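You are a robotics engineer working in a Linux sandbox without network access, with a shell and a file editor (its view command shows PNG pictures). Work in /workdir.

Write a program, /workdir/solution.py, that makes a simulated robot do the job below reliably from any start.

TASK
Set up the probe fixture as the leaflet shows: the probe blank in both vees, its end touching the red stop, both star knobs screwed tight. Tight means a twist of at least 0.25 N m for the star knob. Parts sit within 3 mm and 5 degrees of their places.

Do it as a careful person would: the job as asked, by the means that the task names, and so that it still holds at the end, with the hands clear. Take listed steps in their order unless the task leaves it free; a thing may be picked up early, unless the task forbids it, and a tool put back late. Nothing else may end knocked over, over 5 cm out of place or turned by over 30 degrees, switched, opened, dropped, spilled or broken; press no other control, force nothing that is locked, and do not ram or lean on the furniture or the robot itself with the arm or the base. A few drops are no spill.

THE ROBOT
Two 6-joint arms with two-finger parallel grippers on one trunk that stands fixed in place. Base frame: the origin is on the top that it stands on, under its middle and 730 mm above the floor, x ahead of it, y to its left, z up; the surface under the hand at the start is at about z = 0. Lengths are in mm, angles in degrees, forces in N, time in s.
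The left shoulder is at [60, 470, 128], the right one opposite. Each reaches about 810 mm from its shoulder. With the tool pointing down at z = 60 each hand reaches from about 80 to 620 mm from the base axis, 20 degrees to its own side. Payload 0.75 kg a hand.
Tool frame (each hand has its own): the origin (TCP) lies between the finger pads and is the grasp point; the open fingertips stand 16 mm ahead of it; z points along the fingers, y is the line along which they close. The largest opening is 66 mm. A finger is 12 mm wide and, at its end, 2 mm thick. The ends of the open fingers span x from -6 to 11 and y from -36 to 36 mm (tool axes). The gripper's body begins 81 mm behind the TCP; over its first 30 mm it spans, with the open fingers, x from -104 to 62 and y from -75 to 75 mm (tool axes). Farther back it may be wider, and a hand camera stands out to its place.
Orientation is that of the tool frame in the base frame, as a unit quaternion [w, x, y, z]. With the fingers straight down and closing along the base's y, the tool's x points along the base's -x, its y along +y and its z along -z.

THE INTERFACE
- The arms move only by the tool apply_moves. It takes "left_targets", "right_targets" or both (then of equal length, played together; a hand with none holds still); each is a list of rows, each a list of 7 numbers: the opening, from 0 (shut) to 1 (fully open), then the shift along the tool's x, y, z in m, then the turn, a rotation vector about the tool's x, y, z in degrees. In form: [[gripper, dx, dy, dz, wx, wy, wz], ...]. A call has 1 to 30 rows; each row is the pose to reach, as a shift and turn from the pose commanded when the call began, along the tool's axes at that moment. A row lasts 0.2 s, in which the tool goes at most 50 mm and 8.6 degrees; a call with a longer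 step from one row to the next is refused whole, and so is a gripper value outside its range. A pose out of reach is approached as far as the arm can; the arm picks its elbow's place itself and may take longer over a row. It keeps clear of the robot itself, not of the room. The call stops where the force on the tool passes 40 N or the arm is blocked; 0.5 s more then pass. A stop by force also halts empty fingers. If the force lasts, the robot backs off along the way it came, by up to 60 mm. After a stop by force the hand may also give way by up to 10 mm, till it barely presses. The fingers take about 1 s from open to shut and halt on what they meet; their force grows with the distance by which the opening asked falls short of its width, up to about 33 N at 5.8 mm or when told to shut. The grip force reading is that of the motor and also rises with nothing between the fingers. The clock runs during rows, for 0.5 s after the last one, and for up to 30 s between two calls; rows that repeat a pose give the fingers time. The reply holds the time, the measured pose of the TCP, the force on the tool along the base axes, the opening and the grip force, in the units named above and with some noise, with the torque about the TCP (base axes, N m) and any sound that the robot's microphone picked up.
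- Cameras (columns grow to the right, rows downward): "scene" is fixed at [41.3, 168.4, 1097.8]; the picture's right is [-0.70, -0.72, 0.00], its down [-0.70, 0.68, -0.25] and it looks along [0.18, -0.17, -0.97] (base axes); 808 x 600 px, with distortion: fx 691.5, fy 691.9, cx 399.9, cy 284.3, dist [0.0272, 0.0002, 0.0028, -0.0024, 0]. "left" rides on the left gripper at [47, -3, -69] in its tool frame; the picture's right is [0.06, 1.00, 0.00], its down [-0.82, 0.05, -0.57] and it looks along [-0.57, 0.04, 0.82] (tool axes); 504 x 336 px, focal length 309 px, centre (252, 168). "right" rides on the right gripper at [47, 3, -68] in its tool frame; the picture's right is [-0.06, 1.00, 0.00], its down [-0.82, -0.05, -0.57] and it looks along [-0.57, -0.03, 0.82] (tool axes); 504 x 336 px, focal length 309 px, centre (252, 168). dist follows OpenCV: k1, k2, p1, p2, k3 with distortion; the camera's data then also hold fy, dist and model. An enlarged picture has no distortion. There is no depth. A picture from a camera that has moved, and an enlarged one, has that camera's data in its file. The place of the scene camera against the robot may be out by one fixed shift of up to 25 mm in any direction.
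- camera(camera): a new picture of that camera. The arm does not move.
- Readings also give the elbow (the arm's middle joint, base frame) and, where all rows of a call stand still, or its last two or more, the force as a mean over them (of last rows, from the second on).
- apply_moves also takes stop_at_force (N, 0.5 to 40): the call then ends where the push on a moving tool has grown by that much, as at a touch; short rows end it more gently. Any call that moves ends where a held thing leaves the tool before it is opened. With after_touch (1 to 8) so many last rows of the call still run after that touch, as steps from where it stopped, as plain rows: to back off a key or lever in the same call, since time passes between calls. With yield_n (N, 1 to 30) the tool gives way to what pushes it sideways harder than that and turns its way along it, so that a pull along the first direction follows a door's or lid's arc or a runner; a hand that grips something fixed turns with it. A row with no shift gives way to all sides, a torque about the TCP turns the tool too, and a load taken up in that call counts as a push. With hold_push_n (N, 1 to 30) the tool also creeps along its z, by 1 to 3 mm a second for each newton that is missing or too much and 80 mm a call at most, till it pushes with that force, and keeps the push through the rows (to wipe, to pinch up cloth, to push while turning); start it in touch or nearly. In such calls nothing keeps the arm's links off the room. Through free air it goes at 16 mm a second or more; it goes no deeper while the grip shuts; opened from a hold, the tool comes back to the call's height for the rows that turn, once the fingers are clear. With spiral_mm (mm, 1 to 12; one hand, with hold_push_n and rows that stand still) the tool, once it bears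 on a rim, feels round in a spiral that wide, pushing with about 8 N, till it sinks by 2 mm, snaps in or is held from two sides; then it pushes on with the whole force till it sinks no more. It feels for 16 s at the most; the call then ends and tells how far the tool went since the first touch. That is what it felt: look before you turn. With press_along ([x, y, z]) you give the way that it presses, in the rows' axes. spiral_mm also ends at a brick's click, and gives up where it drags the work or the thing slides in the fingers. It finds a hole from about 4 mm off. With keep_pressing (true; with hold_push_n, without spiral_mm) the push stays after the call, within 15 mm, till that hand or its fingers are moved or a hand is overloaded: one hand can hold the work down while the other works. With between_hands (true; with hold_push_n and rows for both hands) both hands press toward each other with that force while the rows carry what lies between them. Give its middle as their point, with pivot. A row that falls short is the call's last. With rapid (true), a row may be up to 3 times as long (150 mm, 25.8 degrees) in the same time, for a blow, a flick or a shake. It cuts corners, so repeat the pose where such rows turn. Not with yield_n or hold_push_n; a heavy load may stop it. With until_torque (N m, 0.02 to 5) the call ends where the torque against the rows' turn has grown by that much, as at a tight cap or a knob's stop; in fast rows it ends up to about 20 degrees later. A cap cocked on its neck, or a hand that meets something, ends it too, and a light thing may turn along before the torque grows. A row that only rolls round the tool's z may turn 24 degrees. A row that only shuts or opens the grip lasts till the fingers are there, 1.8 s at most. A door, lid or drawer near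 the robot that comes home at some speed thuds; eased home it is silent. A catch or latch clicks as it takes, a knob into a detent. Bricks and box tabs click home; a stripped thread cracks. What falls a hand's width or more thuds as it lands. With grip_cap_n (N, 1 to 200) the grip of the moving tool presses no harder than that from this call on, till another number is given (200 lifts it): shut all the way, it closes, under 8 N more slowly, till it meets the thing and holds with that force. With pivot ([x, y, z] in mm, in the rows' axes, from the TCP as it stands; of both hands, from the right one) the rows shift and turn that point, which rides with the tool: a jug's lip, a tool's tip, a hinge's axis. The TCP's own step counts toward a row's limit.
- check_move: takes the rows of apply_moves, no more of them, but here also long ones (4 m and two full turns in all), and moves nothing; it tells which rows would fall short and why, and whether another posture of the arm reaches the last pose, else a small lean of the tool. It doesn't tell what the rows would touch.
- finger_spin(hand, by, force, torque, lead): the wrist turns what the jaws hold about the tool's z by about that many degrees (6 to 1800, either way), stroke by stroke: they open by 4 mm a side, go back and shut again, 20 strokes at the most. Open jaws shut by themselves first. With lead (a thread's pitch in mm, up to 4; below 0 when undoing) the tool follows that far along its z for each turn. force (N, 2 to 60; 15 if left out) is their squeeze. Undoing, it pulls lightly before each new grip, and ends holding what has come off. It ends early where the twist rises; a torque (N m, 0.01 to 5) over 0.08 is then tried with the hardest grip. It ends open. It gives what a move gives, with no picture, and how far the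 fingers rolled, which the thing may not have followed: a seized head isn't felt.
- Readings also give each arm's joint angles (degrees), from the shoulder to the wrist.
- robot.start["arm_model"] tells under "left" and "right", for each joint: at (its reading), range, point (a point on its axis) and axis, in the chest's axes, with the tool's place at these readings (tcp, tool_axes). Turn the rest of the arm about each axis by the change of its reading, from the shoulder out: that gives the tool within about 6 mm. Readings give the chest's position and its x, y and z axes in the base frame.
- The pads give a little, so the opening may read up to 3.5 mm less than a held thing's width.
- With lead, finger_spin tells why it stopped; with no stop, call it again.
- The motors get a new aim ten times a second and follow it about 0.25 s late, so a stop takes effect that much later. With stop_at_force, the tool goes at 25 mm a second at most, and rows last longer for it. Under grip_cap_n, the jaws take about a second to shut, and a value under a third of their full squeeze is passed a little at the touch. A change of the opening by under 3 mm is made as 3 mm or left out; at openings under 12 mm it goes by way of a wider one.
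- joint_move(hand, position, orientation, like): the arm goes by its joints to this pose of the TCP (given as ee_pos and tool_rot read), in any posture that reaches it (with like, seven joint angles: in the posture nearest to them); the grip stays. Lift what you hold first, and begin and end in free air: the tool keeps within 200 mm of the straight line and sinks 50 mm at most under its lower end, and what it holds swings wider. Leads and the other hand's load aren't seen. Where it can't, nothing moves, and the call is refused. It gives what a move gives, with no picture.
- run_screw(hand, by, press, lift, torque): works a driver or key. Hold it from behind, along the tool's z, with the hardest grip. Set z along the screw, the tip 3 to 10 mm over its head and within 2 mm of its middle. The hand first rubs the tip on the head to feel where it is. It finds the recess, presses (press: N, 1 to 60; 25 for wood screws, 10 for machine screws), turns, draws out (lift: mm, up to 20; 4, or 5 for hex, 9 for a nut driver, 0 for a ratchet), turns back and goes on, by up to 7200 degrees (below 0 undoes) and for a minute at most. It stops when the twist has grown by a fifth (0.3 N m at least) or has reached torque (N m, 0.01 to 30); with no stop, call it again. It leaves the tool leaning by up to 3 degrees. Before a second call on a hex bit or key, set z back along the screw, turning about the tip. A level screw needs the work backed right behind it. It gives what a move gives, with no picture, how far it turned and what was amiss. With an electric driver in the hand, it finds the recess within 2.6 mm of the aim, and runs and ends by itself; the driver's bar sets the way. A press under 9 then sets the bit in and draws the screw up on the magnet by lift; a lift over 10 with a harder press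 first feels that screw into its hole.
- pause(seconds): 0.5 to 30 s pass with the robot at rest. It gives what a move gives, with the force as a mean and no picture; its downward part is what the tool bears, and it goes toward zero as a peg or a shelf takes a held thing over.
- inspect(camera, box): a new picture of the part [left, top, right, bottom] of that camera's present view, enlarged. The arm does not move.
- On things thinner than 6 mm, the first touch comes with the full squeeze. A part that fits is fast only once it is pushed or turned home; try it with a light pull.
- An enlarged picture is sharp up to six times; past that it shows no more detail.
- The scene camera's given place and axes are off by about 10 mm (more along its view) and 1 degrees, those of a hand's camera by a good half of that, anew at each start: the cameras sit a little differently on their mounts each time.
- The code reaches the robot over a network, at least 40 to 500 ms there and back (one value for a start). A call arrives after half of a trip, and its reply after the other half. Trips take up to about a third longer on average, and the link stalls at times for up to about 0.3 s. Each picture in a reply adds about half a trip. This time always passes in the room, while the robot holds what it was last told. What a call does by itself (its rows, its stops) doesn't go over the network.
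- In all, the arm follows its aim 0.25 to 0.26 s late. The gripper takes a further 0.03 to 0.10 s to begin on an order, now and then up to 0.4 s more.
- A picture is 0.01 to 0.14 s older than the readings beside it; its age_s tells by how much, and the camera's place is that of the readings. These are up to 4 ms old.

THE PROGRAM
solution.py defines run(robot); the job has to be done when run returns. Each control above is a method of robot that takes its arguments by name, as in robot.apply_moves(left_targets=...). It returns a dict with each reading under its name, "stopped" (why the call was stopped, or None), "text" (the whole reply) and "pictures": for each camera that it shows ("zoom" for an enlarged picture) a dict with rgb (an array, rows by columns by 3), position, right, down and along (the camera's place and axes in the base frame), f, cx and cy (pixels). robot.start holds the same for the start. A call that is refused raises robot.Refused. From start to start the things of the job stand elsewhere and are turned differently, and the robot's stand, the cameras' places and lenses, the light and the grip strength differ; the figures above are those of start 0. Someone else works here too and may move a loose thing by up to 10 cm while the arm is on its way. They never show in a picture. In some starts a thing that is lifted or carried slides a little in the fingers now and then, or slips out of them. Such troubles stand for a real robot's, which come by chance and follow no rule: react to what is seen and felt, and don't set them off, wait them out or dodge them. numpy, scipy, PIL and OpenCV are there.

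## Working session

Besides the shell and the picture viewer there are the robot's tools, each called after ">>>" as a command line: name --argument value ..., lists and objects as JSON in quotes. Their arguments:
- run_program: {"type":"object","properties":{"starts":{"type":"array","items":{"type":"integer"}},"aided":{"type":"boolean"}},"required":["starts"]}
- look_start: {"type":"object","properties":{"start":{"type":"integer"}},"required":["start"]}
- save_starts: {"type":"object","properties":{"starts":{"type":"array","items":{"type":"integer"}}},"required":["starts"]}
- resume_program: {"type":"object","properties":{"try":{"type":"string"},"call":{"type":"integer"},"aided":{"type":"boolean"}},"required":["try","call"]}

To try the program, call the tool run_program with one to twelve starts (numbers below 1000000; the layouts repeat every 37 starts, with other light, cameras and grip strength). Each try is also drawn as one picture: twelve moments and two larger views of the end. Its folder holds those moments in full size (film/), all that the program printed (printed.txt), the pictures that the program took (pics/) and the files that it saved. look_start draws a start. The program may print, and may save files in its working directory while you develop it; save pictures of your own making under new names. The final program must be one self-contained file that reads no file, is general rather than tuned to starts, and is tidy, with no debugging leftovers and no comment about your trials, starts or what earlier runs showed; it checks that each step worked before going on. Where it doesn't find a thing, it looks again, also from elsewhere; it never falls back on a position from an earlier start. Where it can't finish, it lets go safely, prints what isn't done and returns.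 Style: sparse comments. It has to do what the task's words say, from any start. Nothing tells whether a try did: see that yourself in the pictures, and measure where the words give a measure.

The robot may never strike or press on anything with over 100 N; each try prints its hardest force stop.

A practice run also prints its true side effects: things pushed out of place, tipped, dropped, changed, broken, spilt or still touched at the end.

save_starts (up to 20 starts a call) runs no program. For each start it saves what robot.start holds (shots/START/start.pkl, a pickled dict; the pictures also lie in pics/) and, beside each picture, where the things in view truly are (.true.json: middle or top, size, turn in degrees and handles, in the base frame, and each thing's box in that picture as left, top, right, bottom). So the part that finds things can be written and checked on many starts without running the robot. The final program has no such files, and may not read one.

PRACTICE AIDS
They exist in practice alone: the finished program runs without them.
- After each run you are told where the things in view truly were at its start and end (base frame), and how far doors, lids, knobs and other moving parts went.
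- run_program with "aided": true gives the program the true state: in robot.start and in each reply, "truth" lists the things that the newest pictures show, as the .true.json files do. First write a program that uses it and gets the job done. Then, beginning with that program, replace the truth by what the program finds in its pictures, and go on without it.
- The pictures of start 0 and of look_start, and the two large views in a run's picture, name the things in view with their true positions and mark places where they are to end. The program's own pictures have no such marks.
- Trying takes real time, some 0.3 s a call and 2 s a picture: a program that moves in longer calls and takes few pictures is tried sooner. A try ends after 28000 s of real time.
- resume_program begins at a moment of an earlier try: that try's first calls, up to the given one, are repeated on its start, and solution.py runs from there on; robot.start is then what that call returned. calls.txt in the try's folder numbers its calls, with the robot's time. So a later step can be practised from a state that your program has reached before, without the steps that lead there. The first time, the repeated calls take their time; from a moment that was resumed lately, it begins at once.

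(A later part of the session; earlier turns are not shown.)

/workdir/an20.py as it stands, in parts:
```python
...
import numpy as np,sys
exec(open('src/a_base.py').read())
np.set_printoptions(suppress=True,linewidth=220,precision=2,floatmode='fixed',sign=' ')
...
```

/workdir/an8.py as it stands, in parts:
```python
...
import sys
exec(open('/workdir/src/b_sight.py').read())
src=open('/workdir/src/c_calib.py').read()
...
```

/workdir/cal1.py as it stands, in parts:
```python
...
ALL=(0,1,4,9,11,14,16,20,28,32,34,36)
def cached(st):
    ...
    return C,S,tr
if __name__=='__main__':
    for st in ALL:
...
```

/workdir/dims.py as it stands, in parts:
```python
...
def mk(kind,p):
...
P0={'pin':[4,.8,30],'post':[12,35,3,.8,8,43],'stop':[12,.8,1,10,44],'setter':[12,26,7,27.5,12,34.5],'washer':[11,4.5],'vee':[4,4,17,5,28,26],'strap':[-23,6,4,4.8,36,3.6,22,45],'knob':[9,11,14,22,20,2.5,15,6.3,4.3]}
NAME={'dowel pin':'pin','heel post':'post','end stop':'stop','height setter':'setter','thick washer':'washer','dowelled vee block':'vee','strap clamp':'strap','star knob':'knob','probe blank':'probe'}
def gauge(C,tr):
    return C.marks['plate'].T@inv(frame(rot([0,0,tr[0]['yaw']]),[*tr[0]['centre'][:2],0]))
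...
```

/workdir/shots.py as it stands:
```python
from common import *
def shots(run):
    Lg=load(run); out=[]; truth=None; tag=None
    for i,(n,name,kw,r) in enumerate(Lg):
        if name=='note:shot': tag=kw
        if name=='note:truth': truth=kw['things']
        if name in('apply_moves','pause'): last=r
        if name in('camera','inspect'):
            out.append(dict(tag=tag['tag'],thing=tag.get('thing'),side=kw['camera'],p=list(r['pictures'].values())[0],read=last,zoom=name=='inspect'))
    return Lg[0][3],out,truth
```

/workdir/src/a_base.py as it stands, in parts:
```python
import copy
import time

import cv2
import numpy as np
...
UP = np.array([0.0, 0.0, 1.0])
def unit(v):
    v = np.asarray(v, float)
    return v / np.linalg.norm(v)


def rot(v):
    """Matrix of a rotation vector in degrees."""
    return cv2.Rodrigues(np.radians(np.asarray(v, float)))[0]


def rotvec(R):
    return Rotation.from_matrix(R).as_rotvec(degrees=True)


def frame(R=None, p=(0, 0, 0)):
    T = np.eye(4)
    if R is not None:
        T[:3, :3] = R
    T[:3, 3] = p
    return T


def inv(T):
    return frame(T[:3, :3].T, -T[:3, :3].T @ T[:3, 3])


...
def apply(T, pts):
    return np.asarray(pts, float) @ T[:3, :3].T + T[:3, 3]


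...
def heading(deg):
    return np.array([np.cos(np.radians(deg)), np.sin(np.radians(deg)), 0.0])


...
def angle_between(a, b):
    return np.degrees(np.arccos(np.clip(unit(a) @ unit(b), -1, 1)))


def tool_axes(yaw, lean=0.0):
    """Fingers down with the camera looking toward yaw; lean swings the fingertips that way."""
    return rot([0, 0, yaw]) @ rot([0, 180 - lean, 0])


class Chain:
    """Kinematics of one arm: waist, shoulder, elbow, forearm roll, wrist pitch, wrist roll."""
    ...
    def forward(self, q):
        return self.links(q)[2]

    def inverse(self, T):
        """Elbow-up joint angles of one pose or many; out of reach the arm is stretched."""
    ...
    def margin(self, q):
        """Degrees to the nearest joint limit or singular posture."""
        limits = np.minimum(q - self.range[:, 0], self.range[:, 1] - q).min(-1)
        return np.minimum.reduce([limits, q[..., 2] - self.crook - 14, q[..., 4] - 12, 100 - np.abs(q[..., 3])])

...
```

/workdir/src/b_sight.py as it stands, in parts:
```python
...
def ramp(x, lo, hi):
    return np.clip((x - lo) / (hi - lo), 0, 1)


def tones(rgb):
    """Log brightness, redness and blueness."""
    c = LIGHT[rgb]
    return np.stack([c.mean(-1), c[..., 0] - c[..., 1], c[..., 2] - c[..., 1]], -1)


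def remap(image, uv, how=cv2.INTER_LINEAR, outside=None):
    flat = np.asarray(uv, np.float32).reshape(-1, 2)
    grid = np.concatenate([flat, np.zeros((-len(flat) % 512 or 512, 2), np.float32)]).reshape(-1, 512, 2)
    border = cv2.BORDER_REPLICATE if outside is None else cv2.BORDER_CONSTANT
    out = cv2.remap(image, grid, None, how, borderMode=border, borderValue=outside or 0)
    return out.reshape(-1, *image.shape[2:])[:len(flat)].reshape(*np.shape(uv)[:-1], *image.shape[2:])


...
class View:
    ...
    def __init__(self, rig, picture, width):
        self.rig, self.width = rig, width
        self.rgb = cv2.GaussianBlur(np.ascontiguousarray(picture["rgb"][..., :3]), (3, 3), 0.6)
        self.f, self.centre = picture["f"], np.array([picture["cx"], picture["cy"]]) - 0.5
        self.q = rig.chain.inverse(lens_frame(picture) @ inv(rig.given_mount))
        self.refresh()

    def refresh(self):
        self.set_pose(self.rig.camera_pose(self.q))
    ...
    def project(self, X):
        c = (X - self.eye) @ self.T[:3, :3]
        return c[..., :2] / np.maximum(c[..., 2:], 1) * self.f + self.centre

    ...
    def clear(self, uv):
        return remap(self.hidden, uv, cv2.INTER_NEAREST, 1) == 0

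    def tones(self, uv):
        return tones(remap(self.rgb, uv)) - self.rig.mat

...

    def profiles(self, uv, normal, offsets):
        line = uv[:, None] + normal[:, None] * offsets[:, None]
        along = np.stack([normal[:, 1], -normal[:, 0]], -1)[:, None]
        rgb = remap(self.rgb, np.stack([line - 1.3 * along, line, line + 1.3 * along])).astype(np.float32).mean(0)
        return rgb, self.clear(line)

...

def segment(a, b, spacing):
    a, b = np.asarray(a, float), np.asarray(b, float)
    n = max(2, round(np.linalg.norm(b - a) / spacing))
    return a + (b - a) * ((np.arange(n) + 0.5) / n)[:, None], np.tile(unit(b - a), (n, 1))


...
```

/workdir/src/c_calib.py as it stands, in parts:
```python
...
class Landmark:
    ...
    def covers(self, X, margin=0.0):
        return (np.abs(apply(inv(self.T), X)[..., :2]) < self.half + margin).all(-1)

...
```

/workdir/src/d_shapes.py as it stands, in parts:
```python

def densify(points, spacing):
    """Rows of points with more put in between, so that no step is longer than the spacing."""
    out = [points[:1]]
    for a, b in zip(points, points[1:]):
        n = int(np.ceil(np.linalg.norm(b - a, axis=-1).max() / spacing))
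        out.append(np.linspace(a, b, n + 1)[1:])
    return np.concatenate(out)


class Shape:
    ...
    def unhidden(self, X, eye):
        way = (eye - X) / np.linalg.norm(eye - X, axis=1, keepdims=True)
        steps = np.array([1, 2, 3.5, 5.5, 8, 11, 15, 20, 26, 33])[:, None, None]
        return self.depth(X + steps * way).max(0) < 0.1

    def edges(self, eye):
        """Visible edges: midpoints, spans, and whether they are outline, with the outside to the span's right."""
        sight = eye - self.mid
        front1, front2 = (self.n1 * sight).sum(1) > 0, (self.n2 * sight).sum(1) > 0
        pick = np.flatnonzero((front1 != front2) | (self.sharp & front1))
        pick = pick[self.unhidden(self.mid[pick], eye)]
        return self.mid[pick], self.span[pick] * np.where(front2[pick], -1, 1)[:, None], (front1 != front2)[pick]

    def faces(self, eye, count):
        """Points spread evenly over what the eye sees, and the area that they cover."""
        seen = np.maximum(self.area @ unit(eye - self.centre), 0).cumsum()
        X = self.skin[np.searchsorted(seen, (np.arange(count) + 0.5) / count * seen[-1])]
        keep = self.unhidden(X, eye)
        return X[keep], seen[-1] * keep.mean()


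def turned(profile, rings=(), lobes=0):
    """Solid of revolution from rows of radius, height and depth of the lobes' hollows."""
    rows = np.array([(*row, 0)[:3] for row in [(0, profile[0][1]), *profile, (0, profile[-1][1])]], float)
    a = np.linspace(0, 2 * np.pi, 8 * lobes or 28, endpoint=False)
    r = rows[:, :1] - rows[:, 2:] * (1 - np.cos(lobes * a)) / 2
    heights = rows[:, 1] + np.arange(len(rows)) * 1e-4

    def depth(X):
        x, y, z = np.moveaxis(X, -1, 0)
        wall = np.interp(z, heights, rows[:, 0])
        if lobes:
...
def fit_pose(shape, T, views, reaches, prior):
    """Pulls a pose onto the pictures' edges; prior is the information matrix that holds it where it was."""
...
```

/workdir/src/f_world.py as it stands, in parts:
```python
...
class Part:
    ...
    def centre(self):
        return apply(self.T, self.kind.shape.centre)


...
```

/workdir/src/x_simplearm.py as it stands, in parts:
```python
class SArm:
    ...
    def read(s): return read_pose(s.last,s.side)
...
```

View /workdir/tmp/m.png

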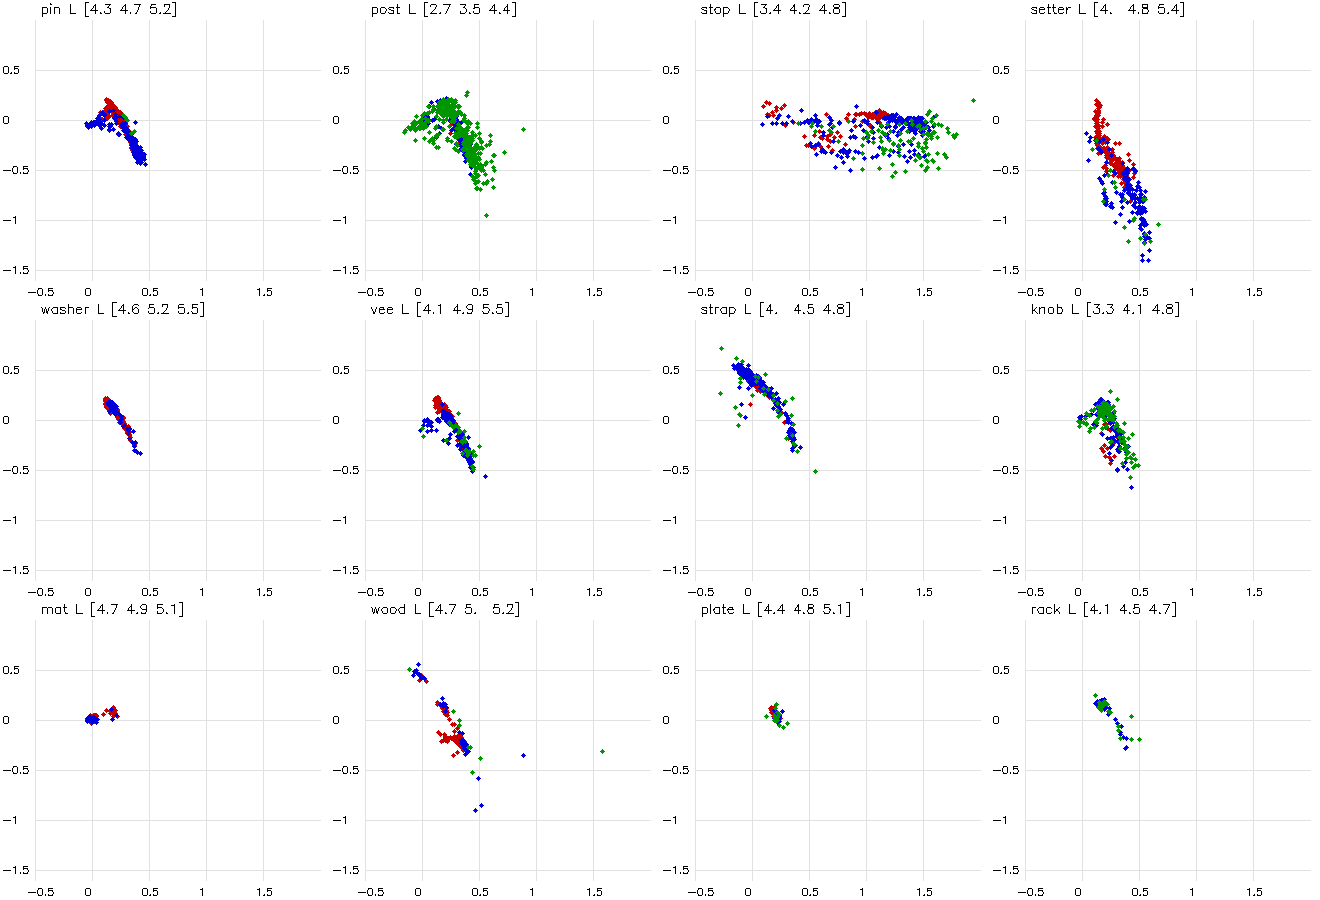

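```bash
cd /workdir; python - <<'E'
s=open('src/b_sight.py').read()
s=s.replace('''        self.refresh()

    def refresh(self):''','''        self.gaps = None
        self.refresh()

    def refresh(self):''',1)
s=s.replace('''    def profiles(self''','''    def edge_gaps(self):
        """For eight directions of the normal, each pixel's distance to such an edge, in eighths of a pixel."""
        if self.gaps is None:
            c = np.log(self.rgb.astype(np.float32) + 20)
            t = np.stack([c.mean(-1), 2 * (c[..., 0] - c[..., 1]), 1.4 * (c[..., 2] - c[..., 1])], -1)
            gx, gy = (cv2.Sobel(t, cv2.CV_32F, *d, scale=0.25) for d in ((1, 0), (0, 1)))
            xx, yy, xy = (gx * gx).sum(-1), (gy * gy).sum(-1), (gx * gy).sum(-1)
            size, way = 1000 * np.sqrt(np.hypot(xx - yy, 2 * xy)), np.arctan2(2 * xy, xx - yy) / 2
            edge = cv2.Canny((size * np.cos(way)).astype(np.int16), (size * np.sin(way)).astype(np.int16), 55, 110, L2gradient=True) > 0
            edge &= self.hidden == 0
            along = [edge & (np.cos(2 * way - k * np.pi / 4) > 0.68) for k in range(8)]
            self.gaps = np.array([np.minimum(8 * cv2.distanceTransform(np.uint8(~e), cv2.DIST_L2, 3), 255) for e in along], np.uint8)
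        return self.gaps

    def profiles(self''',1)
s=s.replace('''def segment(a, b''','''def is_steel(t):
    return ramp(t[..., 1], 0.06, 0.12) * ramp(t[..., 1], 0.42, 0.3) * ramp(t[..., 2], -0.12, -0.02) * ramp(t[..., 2], 0.38, 0.28) * ramp(t[..., 0], 3.7, 4.2)


def is_black(t):
    return np.maximum(ramp(t[..., 0], 4.1, 3.6), is_steel(t) * ramp(t[..., 0], 5.0, 4.5)) * ramp(t[..., 1], 0.8, 0.6)


def is_red(t):
    return ramp(t[..., 1], 0.55, 0.85)


def is_brass(t):
    return ramp(t[..., 2] + t[..., 1] / 2, -0.14, -0.3) * ramp(t[..., 0], 3.5, 4.0)


def is_blue(t):
    return ramp(t[..., 2] - t[..., 1], 0.12, 0.3)


def segment(a, b''',1)
open('src/b_sight.py','w').write(s)
s=open('src/d_shapes.py').read()
s=s.replace('''def densify(''','''def sphere_points(n):
    z, a = 1 - (2 * np.arange(n) + 1) / n, np.arange(n) * np.pi * (3 - 5 ** 0.5)
    return np.column_stack([np.sqrt(1 - z * z) * np.cos(a), np.sqrt(1 - z * z) * np.sin(a), z]).astype(np.float32)


SIDES = sphere_points(160)


def evenly(weights, count):
    """Indices drawn at even steps through the weights."""
    total = weights.cumsum()
    return np.searchsorted(total, (np.arange(count) + 0.5) / count * total[-1])


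def densify(''',1)
s=s.replace('''        seen = np.maximum(self.area @ unit(eye - self.centre), 0).cumsum()
        X = self.skin[np.searchsorted(seen, (np.arange(count) + 0.5) / count * seen[-1])]
        keep = self.unhidden(X, eye)
        return X[keep], seen[-1] * keep.mean()
''','''        seen = np.maximum(self.area @ unit(eye - self.centre), 0)
        some = evenly(seen, 5 * count)
        some = some[self.unhidden(self.skin[some], eye)]
        return self.skin[some[evenly(np.ones(len(some)), count)]]

    @functools.cached_property
    def sketches(self):
        """For each side it may be seen from: 31 edge points, 31 points just along those edges and 13 points on faces."""
        rows = []
        for side in SIDES:
            eye = self.centre + 250 * side
            X, span, _ = self.edges(eye)
            some = evenly(np.linalg.norm(np.cross(span, side), axis=1), 31)
            rows.append(np.vstack([X[some], X[some] + 0.1 * span[some], self.faces(eye, 13)]))
        return np.array(rows, np.float32)
''',1)
s=s.replace('"""Points spread evenly over what the eye sees, and the area that they cover."""','"""Points spread evenly over what the eye sees."""')
open('src/d_shapes.py','w').write(s)
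s=open('src/a_base.py').read()
s=s.replace("import copy\nimport time\n","import copy\nimport functools\nimport time\n")
open('src/a_base.py','w').write(s)
E
cat > det0.py <<'E'
from cal1 import *
from dims import mk,P0,NAME,gauge,draw,crop
rng=np.random.default_rng(0)
class K:
    def __init__(s,name,colour,rests,count,side): s.name,s.colour,s.count,s.side=name,colour,count,side; s.shape=mk(name,P0[name]) if name!='probe' else turned([(2,0),(2,199)]); s.rests=[rot(r) for r in rests]
U,Ly,I=(0,0,0),(90,0,0),(180,0,0)
KINDS=[K('vee',is_steel,[U],2,'left'),K('probe',is_steel,[Ly],1,'left'),K('pin',is_steel,[U,Ly],4,'left'),K('stop',is_red,[U,Ly,I],1,'right'),K('setter',is_brass,[U,Ly,I],1,'right'),K('strap',is_blue,[U],2,'right'),K('knob',is_black,[U,(55,0,0),Ly,I],2,'right'),K('washer',is_steel,[U],2,'right'),K('post',is_black,[U,Ly],2,'right')]
def likelihood(shape,R,p,views,colours,tol):
    """R,p: rotations and centre positions"""
    total,seen=np.zeros((2,len(p)),np.float32); hue=np.zeros(len(p),np.float32)
    S=shape.sketches-shape.centre.astype('f4')
    for v,colour in zip(views,colours):
        d=v.eye-p; i=np.flatnonzero(v.clear(v.project(p))&((d*d).sum(1)<400**2))
        if not len(i): continue
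        side=((d[i,None].astype('f4')@R[i])[:,0]@SIDES.T).argmax(1); C=v.T[:3,:3].astype('f4')
        c=S[side]@(R[i].transpose(0,2,1)@C)-(d[i].astype('f4')@C)[:,None]
        k=v.f/np.maximum(c[...,2],1); u,w=c[...,0]*k+np.float32(v.centre[0]+.5),c[...,1]*k+np.float32(v.centre[1]+.5)
        way=np.round(np.arctan2(u[:,31:62]-u[:,:31],w[:,:31]-w[:,31:62])*(8/np.pi)).astype(int)%8
        H,W=v.hidden.shape; at=np.clip(w,0,H-1).astype(int)*W+np.clip(u,0,W-1).astype(int)
        ok=(v.hidden.ravel()[at]==0)&(u>1)&(u<W-1)&(w>1)&(w<H-1)
        gap=v.edge_gaps().ravel()[way*(H*W)+at[:,:31]]/(8*np.hypot(1.3,tol*k[:,:1]))
        total[i]+=(np.maximum(1-gap*gap,0)*ok[:,:31]).mean(1); seen[i]+=ok[:,:31].mean(1)
        hue[i]+=(colour.ravel()[at[:,62:]]*ok[:,62:]).mean(1)
    return total/(seen+.7),hue/(seen+.7),seen
def turns(v): return Rotation.from_rotvec(v,degrees=True).as_matrix().astype('f4')
def spaced(p,score,gap,count):
    order=np.argsort(-score); keep=[]
    while len(order) and len(keep)<count:
        keep.append(order[0]); order=order[np.linalg.norm(p[order]-p[order[0]],axis=1)>gap]
    return np.array(keep)
def propose(kind,views,C,box,N=12000):
    sh=kind.shape; colours=[kind.colour(tones(v.rgb)-v.rig.mat).astype('f4') for v in views]
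    G=np.stack([*np.meshgrid(np.arange(*box[:2],2.),np.arange(*box[2:],2.)),np.zeros((len(np.arange(*box[2:],2.)),len(np.arange(*box[:2],2.))))],-1).reshape(-1,3)
    free=np.ones(len(G),bool)
    for n,m in C.marks.items():
        G[m.covers(G),2]=m.top
        if n=='plate': free&=~m.covers(G,12)
    G=G[free]; Rs,ps=[],[]
    for R0 in kind.rests:
        z=(sh.corners-sh.centre)@R0[2]; base=22 if kind.name=='probe' else 8 if kind.name=='washer' else 0
        X=G+UP*(z.max()-z.min()-2+base); own,seen=np.zeros((2,len(X)))
        for v,c in zip(views,colours):
            uv=v.project(X); ok=v.clear(uv); own+=ok*remap(c,uv); seen+=ok
        w=np.maximum(own/(seen+.7)-.3,0)**2
        if not w.any(): continue
        n=N//len(kind.rests); i=evenly(w,n); tilt=rng.normal(0,14,(n,3))*[1,1,0]*(rng.random((n,1))<.35)
        Rs.append(turns(tilt)@turns(rng.uniform(0,360,(n,1))*UP)@R0.astype('f4')); ps.append(G[i]+UP*(base-z.min())+rng.normal(0,1,(n,3))*[1,1,0]+UP*rng.normal(0,.2,(n,1))*np.linalg.norm(tilt,axis=1,keepdims=True))
    R,p=np.concatenate(Rs),np.concatenate(ps)
    def rate(R,p,tol):
        e,h,s=likelihood(sh,R,p,views,colours,tol); return e+.5*h
    sc=rate(R,p,4); i=spaced(p,sc,5,40); R,p=R[i],p[i]
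    for tol,keep in ((3.5,40),(3,30),(2.4,20),(1.8,14),(1.3,12),(1,10),(.7,10)):
        n=len(p); m=40; part=(rng.random((n*m,6))<.5)*rng.normal(0,tol*.6,(n*m,6)); part[::m]=0
        R=turns(part[:,:3]*57/sh.radius)@R.repeat(m,0); p=p.repeat(m,0)+part[:,3:]
        sc=rate(R,p,tol); i=sc.reshape(n,m).argmax(1)+m*np.arange(n); i=i[spaced(p[i],sc[i],3,keep)]; R,p=R[i],p[i]
    out=[]
    for r,c in zip(R,p):
        r=Rotation.from_matrix(r).as_matrix(); T=frame(r,c-r@sh.centre); V=[v for v in views if v.clear(v.project(c)) and np.linalg.norm(v.eye-c)<400]
        T=fit_pose(sh,T,V,(1.5,1),np.diag(np.array([4,4,4,2,2,2.])**-2)); c=apply(T,sh.centre)
        out.append((T,c,*[x[0] for x in likelihood(sh,T[None,:3,:3].astype('f4'),c[None],views,colours,.5)]))
    return out
if __name__=='__main__':
  import sys
  for st in [int(a) for a in sys.argv[1:]] or ALL:
    C,S,tr=cached(st); G=gauge(C,tr); t0=time.time(); print('start',st)
    for kind in KINDS:
        V=[x['v'] for x in S if x['tag'] in('survey',) and x['v'].rig.side==kind.side]
        out=propose(kind,V,C,(70,600,90,520) if kind.side=='left' else (100,600,-520,-40))
        out.sort(key=lambda o:-(o[2]+.5*o[3])); out=[out[i] for i in spaced(np.array([o[1] for o in out]),-np.arange(len(out)),9,kind.count+2)]
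        truth=[(apply(G,t['centre']),t['tilt']) for t in tr if NAME.get(t['name'])==kind.name]; s=''
        for T,c,e,h,n in out:
            d=[np.linalg.norm(c-x) for x,_ in truth] or [99]; j=np.argmin(d); tilt=angle_between(T[:3,2],UP)
            s+=' | %s e%.2f h%.2f n%.0f'%('OK %.0f/%.0f'%(tilt,truth[j][1]) if d[j]<3 else '~%.0f'%d[j] if d[j]<15 else 'x(%d,%d,%d)'%tuple(c),e,h,n)
        print(' ',kind.name,len(truth),s)
    print('  t %.1f'%(time.time()-t0))
E
export OMP_NUM_THREADS=1; python det0.py 0 11 34
```

```text
start 0Traceback (most recent call last):
  File "/workdir/det0.py", line 68, in <module>
    out=propose(kind,V,C,(70,600,90,520) if kind.side=='left' else (100,600,-520,-40))
  File "/workdir/det0.py", line 58, in propose
    r=Rotation.from_matrix(r).as_matrix(); T=frame(r,c-r@sh.centre); V=[v for v in views if v.clear(v.project(c)) and np.linalg.norm(v.eye-c)<400]
                                                                                            ~~~~~~~^^^^^^^^^^^^^^
  File "<string>", line 70, in clear
  File "<string>", line 26, in remap
TypeError: reshape() takes exactly 1 argument (0 given)
```

```bash
cd /workdir; python - <<'E'
s=open('src/b_sight.py').read()
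s=s.replace(".reshape(*np.shape(uv)[:-1], *image.shape[2:])",".reshape(np.shape(uv)[:-1] + image.shape[2:])")
open('src/b_sight.py','w').write(s)
E
export OMP_NUM_THREADS=1; python det0.py 0 11 34
```

```text
start 0
  vee 2  | ~3 e0.58 h0.51 n4 | ~3 e0.49 h0.63 n4 | x(493,166,13) e0.24 h0.81 n3 | x(496,182,15) e0.19 h0.82 n3
  probe 1  | ~8 e0.52 h0.67 n3 | x(397,322,30) e0.48 h0.63 n4 | x(474,89,17) e0.39 h0.74 n2
  pin 4  | x(198,370,8) e0.50 h0.89 n4 | x(195,389,9) e0.50 h0.85 n4 | x(198,352,9) e0.46 h0.91 n3 | x(198,340,9) e0.48 h0.81 n3 | x(196,380,12) e0.44 h0.86 n4 | x(483,180,6) e0.39 h0.86 n3
  stop 1  | ~4 e0.54 h0.68 n3 | ~9 e0.44 h0.67 n3 | ~14 e0.20 h0.68 n3
  setter 1  | OK 0/0 e0.67 h0.71 n5 | ~11 e0.31 h0.57 n5 | ~10 e0.30 h0.55 n5
  strap 2  | OK 1/0 e0.65 h0.71 n4 | ~3 e0.54 h0.76 n5 | x(242,-224,13) e0.45 h0.66 n5
  knob 2  | ~4 e0.51 h0.69 n3 | OK 9/0 e0.46 h0.59 n4 | x(110,-480,19) e0.28 h0.64 n1 | x(98,-480,7) e0.24 h0.65 n1
  washer 2  | OK 2/0 e0.70 h0.77 n3 | OK 3/0 e0.70 h0.77 n3 | x(197,-272,18) e0.50 h0.82 n4 | x(191,-243,6) e0.39 h0.81 n3
  post 2  | OK 1/0 e0.58 h0.75 n6 | OK 2/0 e0.55 h0.72 n5 | x(118,-447,30) e0.17 h1.23 n1 | x(409,-323,16) e0.26 h0.80 n4
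  t 13.0
start 11
  vee 2  | OK 1/0 e0.61 h0.57 n4 | OK 1/0 e0.52 h0.70 n3 | x(512,121,16) e0.25 h0.82 n3 | x(519,140,13) e0.27 h0.73 n3
  probe 1  | x(492,90,16) e0.59 h0.74 n2 | x(492,99,18) e0.53 h0.74 n2 | ~4 e0.48 h0.65 n4
  pin 4  | x(192,289,8) e0.51 h0.93 n4 | x(195,279,9) e0.51 h0.88 n4 | x(193,239,8) e0.52 h0.84 n4 | x(196,258,8) e0.47 h0.84 n4 | x(197,294,15) e0.44 h0.84 n4
  stop 1  | OK 89/90 e0.57 h0.71 n4 | ~10 e0.45 h0.72 n4
  setter 1  | OK 1/0 e0.63 h0.60 n4 | ~13 e0.26 h0.59 n5 | ~9 e0.25 h0.45 n5
  strap 2  | OK 2/0 e0.65 h0.66 n3 | ~7 e0.52 h0.69 n2 | ~4 e0.45 h0.67 n2 | ~9 e0.43 h0.56 n3
  knob 0  | x(335,-251,20) e0.53 h0.65 n5 | x(321,-460,21) e0.45 h0.67 n3 | x(324,-249,21) e0.32 h0.62 n5
  washer 2  | OK 3/0 e0.62 h0.68 n3 | OK 7/0 e0.61 h0.68 n3 | x(198,-387,11) e0.48 h0.81 n3 | x(200,-376,18) e0.46 h0.76 n3
  post 2  | ~3 e0.61 h0.72 n3 | OK 91/90 e0.58 h0.73 n4 | x(323,-455,24) e0.35 h0.63 n3 | x(318,-457,31) e0.36 h0.54 n3
  t 11.1
start 34
  vee 2  | OK 1/0 e0.59 h0.64 n4 | OK 13/18 e0.45 h0.59 n5 | x(571,247,12) e0.22 h0.86 n2 | x(576,256,18) e0.26 h0.75 n2
  probe 1  | ~14 e0.51 h0.68 n4 | ~5 e0.50 h0.67 n3 | x(544,194,20) e0.43 h0.69 n2
  pin 4  | x(247,342,13) e0.48 h0.81 n3 | x(247,388,12) e0.48 h0.81 n3 | x(247,361,10) e0.44 h0.81 n3 | x(249,378,15) e0.41 h0.81 n3 | x(573,253,4) e0.36 h0.76 n2 | OK 3/0 e0.46 h0.55 n3
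  stop 1  | OK 1/0 e0.55 h0.82 n3 | ~12 e0.26 h0.87 n2
  setter 1  | OK 94/90 e0.49 h0.62 n3 | x(572,-375,-2) e0.28 h0.50 n3 | ~14 e0.26 h0.50 n3
  strap 2  | OK 3/0 e0.61 h0.71 n3 | OK 34/38 e0.50 h0.84 n4 | ~10 e0.47 h0.69 n3 | ~15 e0.43 h0.66 n3
  knob 0  | x(484,-223,22) e0.46 h0.72 n3 | x(426,-134,22) e0.46 h0.66 n3 | x(427,-129,14) e0.32 h0.65 n3 | x(484,-232,21) e0.30 h0.61 n2
  washer 2  | OK 4/0 e0.69 h0.80 n4 | OK 3/0 e0.67 h0.76 n3 | x(237,-280,13) e0.39 h0.85 n4 | x(235,-272,5) e0.39 h0.81 n5
  post 2  | OK 0/0 e0.60 h0.69 n3 | OK 2/0 e0.49 h0.78 n3 | x(439,-333,15) e0.28 h0.80 n5 | x(153,-488,6) e0.33 h0.69 n2
  t 10.1
```

```bash
cd /workdir; cat > src/x_exp5.py <<'E'


import pickle,re
def quat(R):
    x,y,z,w=Rotation.from_matrix(R).as_quat(); return [w,x,y,z]
def run(robot):
    H=('left','right'); rng=np.random.default_rng(3); out=[]
    ch={h:Chain(robot.start['arm_model'][h],np.array(robot.start['chest position'])) for h in H}; aim={}
    for h,sg in (('right',-1),('left',1)):
        aim[h]=frame(tool_axes(0),[330,450*sg,220]); robot.joint_move(hand=h,position=aim[h][:3,3].tolist(),orientation=quat(aim[h][:3,:3]))
    for i in range(700):
        h=H[i%2]; c=ch[h]; sg=np.sign(c.shoulder[1])
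        if i<520:
            az=-sg*rng.uniform(-15,85); z=rng.choice([25,45,70,110,160]); R=rot([0,0,az])@rot(rng.normal(0,16,3)*[1,1,0])@tool_axes(rng.uniform(-165,165))
            P=[frame(R,c.shoulder*[1,1,0]+heading(az)*r+UP*z) for r in np.arange(300,70,-8.)]
        else:
            z=rng.choice([25,70,130]); y=rng.uniform(-120,220)*sg; R=rot([0,0,-sg*70])@rot(rng.normal(0,16,3)*[1,1,0])@tool_axes(rng.uniform(-165,165))
            P=[frame(R,[x,y,z]) for x in np.arange(260,30,-8.)]
        q=c.inverse(np.array(P))
        if c.margin(q[0])<4: continue
        mid=c.forward((c.inverse(aim[h])+q[0])/2); P=[mid]+P
        rows=[[1,*((inv(aim[h])@T)[:3,3]/1000).tolist(),*rotvec((inv(aim[h])@T)[:3,:3]).tolist()] for T in P]
        try: t=robot.check_move(**{h+'_targets':rows})['text']
        except robot.Refused as e: t='REFUSED '+str(e)
        out.append((h,np.array(P),t))
    pickle.dump((robot.start['arm_model'],robot.start['chest position'],out),open('check.pkl','wb'))
E
cat src/a_base.py src/x_exp5.py > solution.py
```

```text
(no output)
```

>>> run_program --starts '[7]' --aided true

```text
start 7: the program ran to its end; ended at 64 s after 652 calls; force stops 0; side effects: none; picture: runs/011_start7/film.png
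truly, at the start (base frame, mm): tooling plate middle [277.0, 80.0, 37.0], turned 12.0 degrees; dowel pin middle [276.0, 393.0, 24.0], turned -7.0 degrees; dowel pin middle [267.0, 441.0, 24.0], turned 171.0 degrees; dowel pin middle [284.0, 306.0, 24.0], turned 45.0 degrees; dowel pin middle [249.0, 233.0, 24.0], turned 119.0 degrees; dowelled vee block middle [308.0, 466.0, 20.0], turned 18.0 degrees; heel post middle [387.0, -150.0, 31.0], turned -58.0 degrees; strap clamp middle [271.0, -141.0, 15.0], turned -127.0 degrees; thick washer middle [237.0, -315.0, 19.0], turned -90.0 degrees; dowelled vee block middle [336.0, 381.0, 20.0], turned 34.0 degrees; heel post middle [444.0, -293.0, 31.0], turned 159.0 degrees; strap clamp middle [286.0, -220.0, 15.0], turned -90.0 degrees; thick washer middle [237.0, -355.0, 19.0], turned -90.0 degrees; end stop middle [452.0, -135.0, 22.0], turned -26.0 degrees; height setter middle [452.0, -253.0, 17.0], turned 45.0 degrees; probe blank middle [389.0, 352.0, 31.0], turned -90.0 degrees
truly, at the end (base frame, mm): tooling plate middle [277.0, 80.0, 37.0], turned 12.0 degrees; dowel pin middle [276.0, 393.0, 24.0], turned -7.0 degrees; dowel pin middle [267.0, 441.0, 24.0], turned 171.0 degrees; dowel pin middle [284.0, 306.0, 24.0], turned 45.0 degrees; dowel pin middle [249.0, 233.0, 24.0], turned 119.0 degrees; dowelled vee block middle [308.0, 466.0, 20.0], turned 18.0 degrees; heel post middle [387.0, -150.0, 31.0], turned -58.0 degrees; strap clamp middle [271.0, -141.0, 15.0], turned -127.0 degrees; thick washer middle [237.0, -315.0, 19.0], turned -90.0 degrees; dowelled vee block middle [336.0, 381.0, 20.0], turned 34.0 degrees; heel post middle [444.0, -293.0, 31.0], turned 159.0 degrees; strap clamp middle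 [286.0, -220.0, 15.0], turned -90.0 degrees; thick washer middle [237.0, -355.0, 19.0], turned -90.0 degrees; end stop middle [452.0, -135.0, 22.0], turned -26.0 degrees; height setter middle [452.0, -253.0, 17.0], turned 45.0 degrees; probe blank middle [389.0, 352.0, 31.0], turned -90.0 degrees
```

```bash
cd /workdir && wc -l src/*.py det0.py && ls runs | tail -20
```

```text
  132 src/a_base.py
  191 src/b_sight.py
  252 src/c_calib.py
  144 src/d_shapes.py
   17 src/dev.py
  141 src/e_arm.py
  221 src/f_world.py
   26 src/x_exp1.py
   38 src/x_exp2.py
  143 src/x_exp3.py
   42 src/x_exp4.py
   26 src/x_exp5.py
   24 src/x_simplearm.py
   75 det0.py
 1472 total
007_start0
007_start1
007_start11
007_start14
007_start16
007_start20
007_start28
007_start32
007_start34
007_start36
007_start4
007_start9
008_start18
008_start26
009_start18
009_start25
009_start7
010_start18
010_start7
011_start7
```

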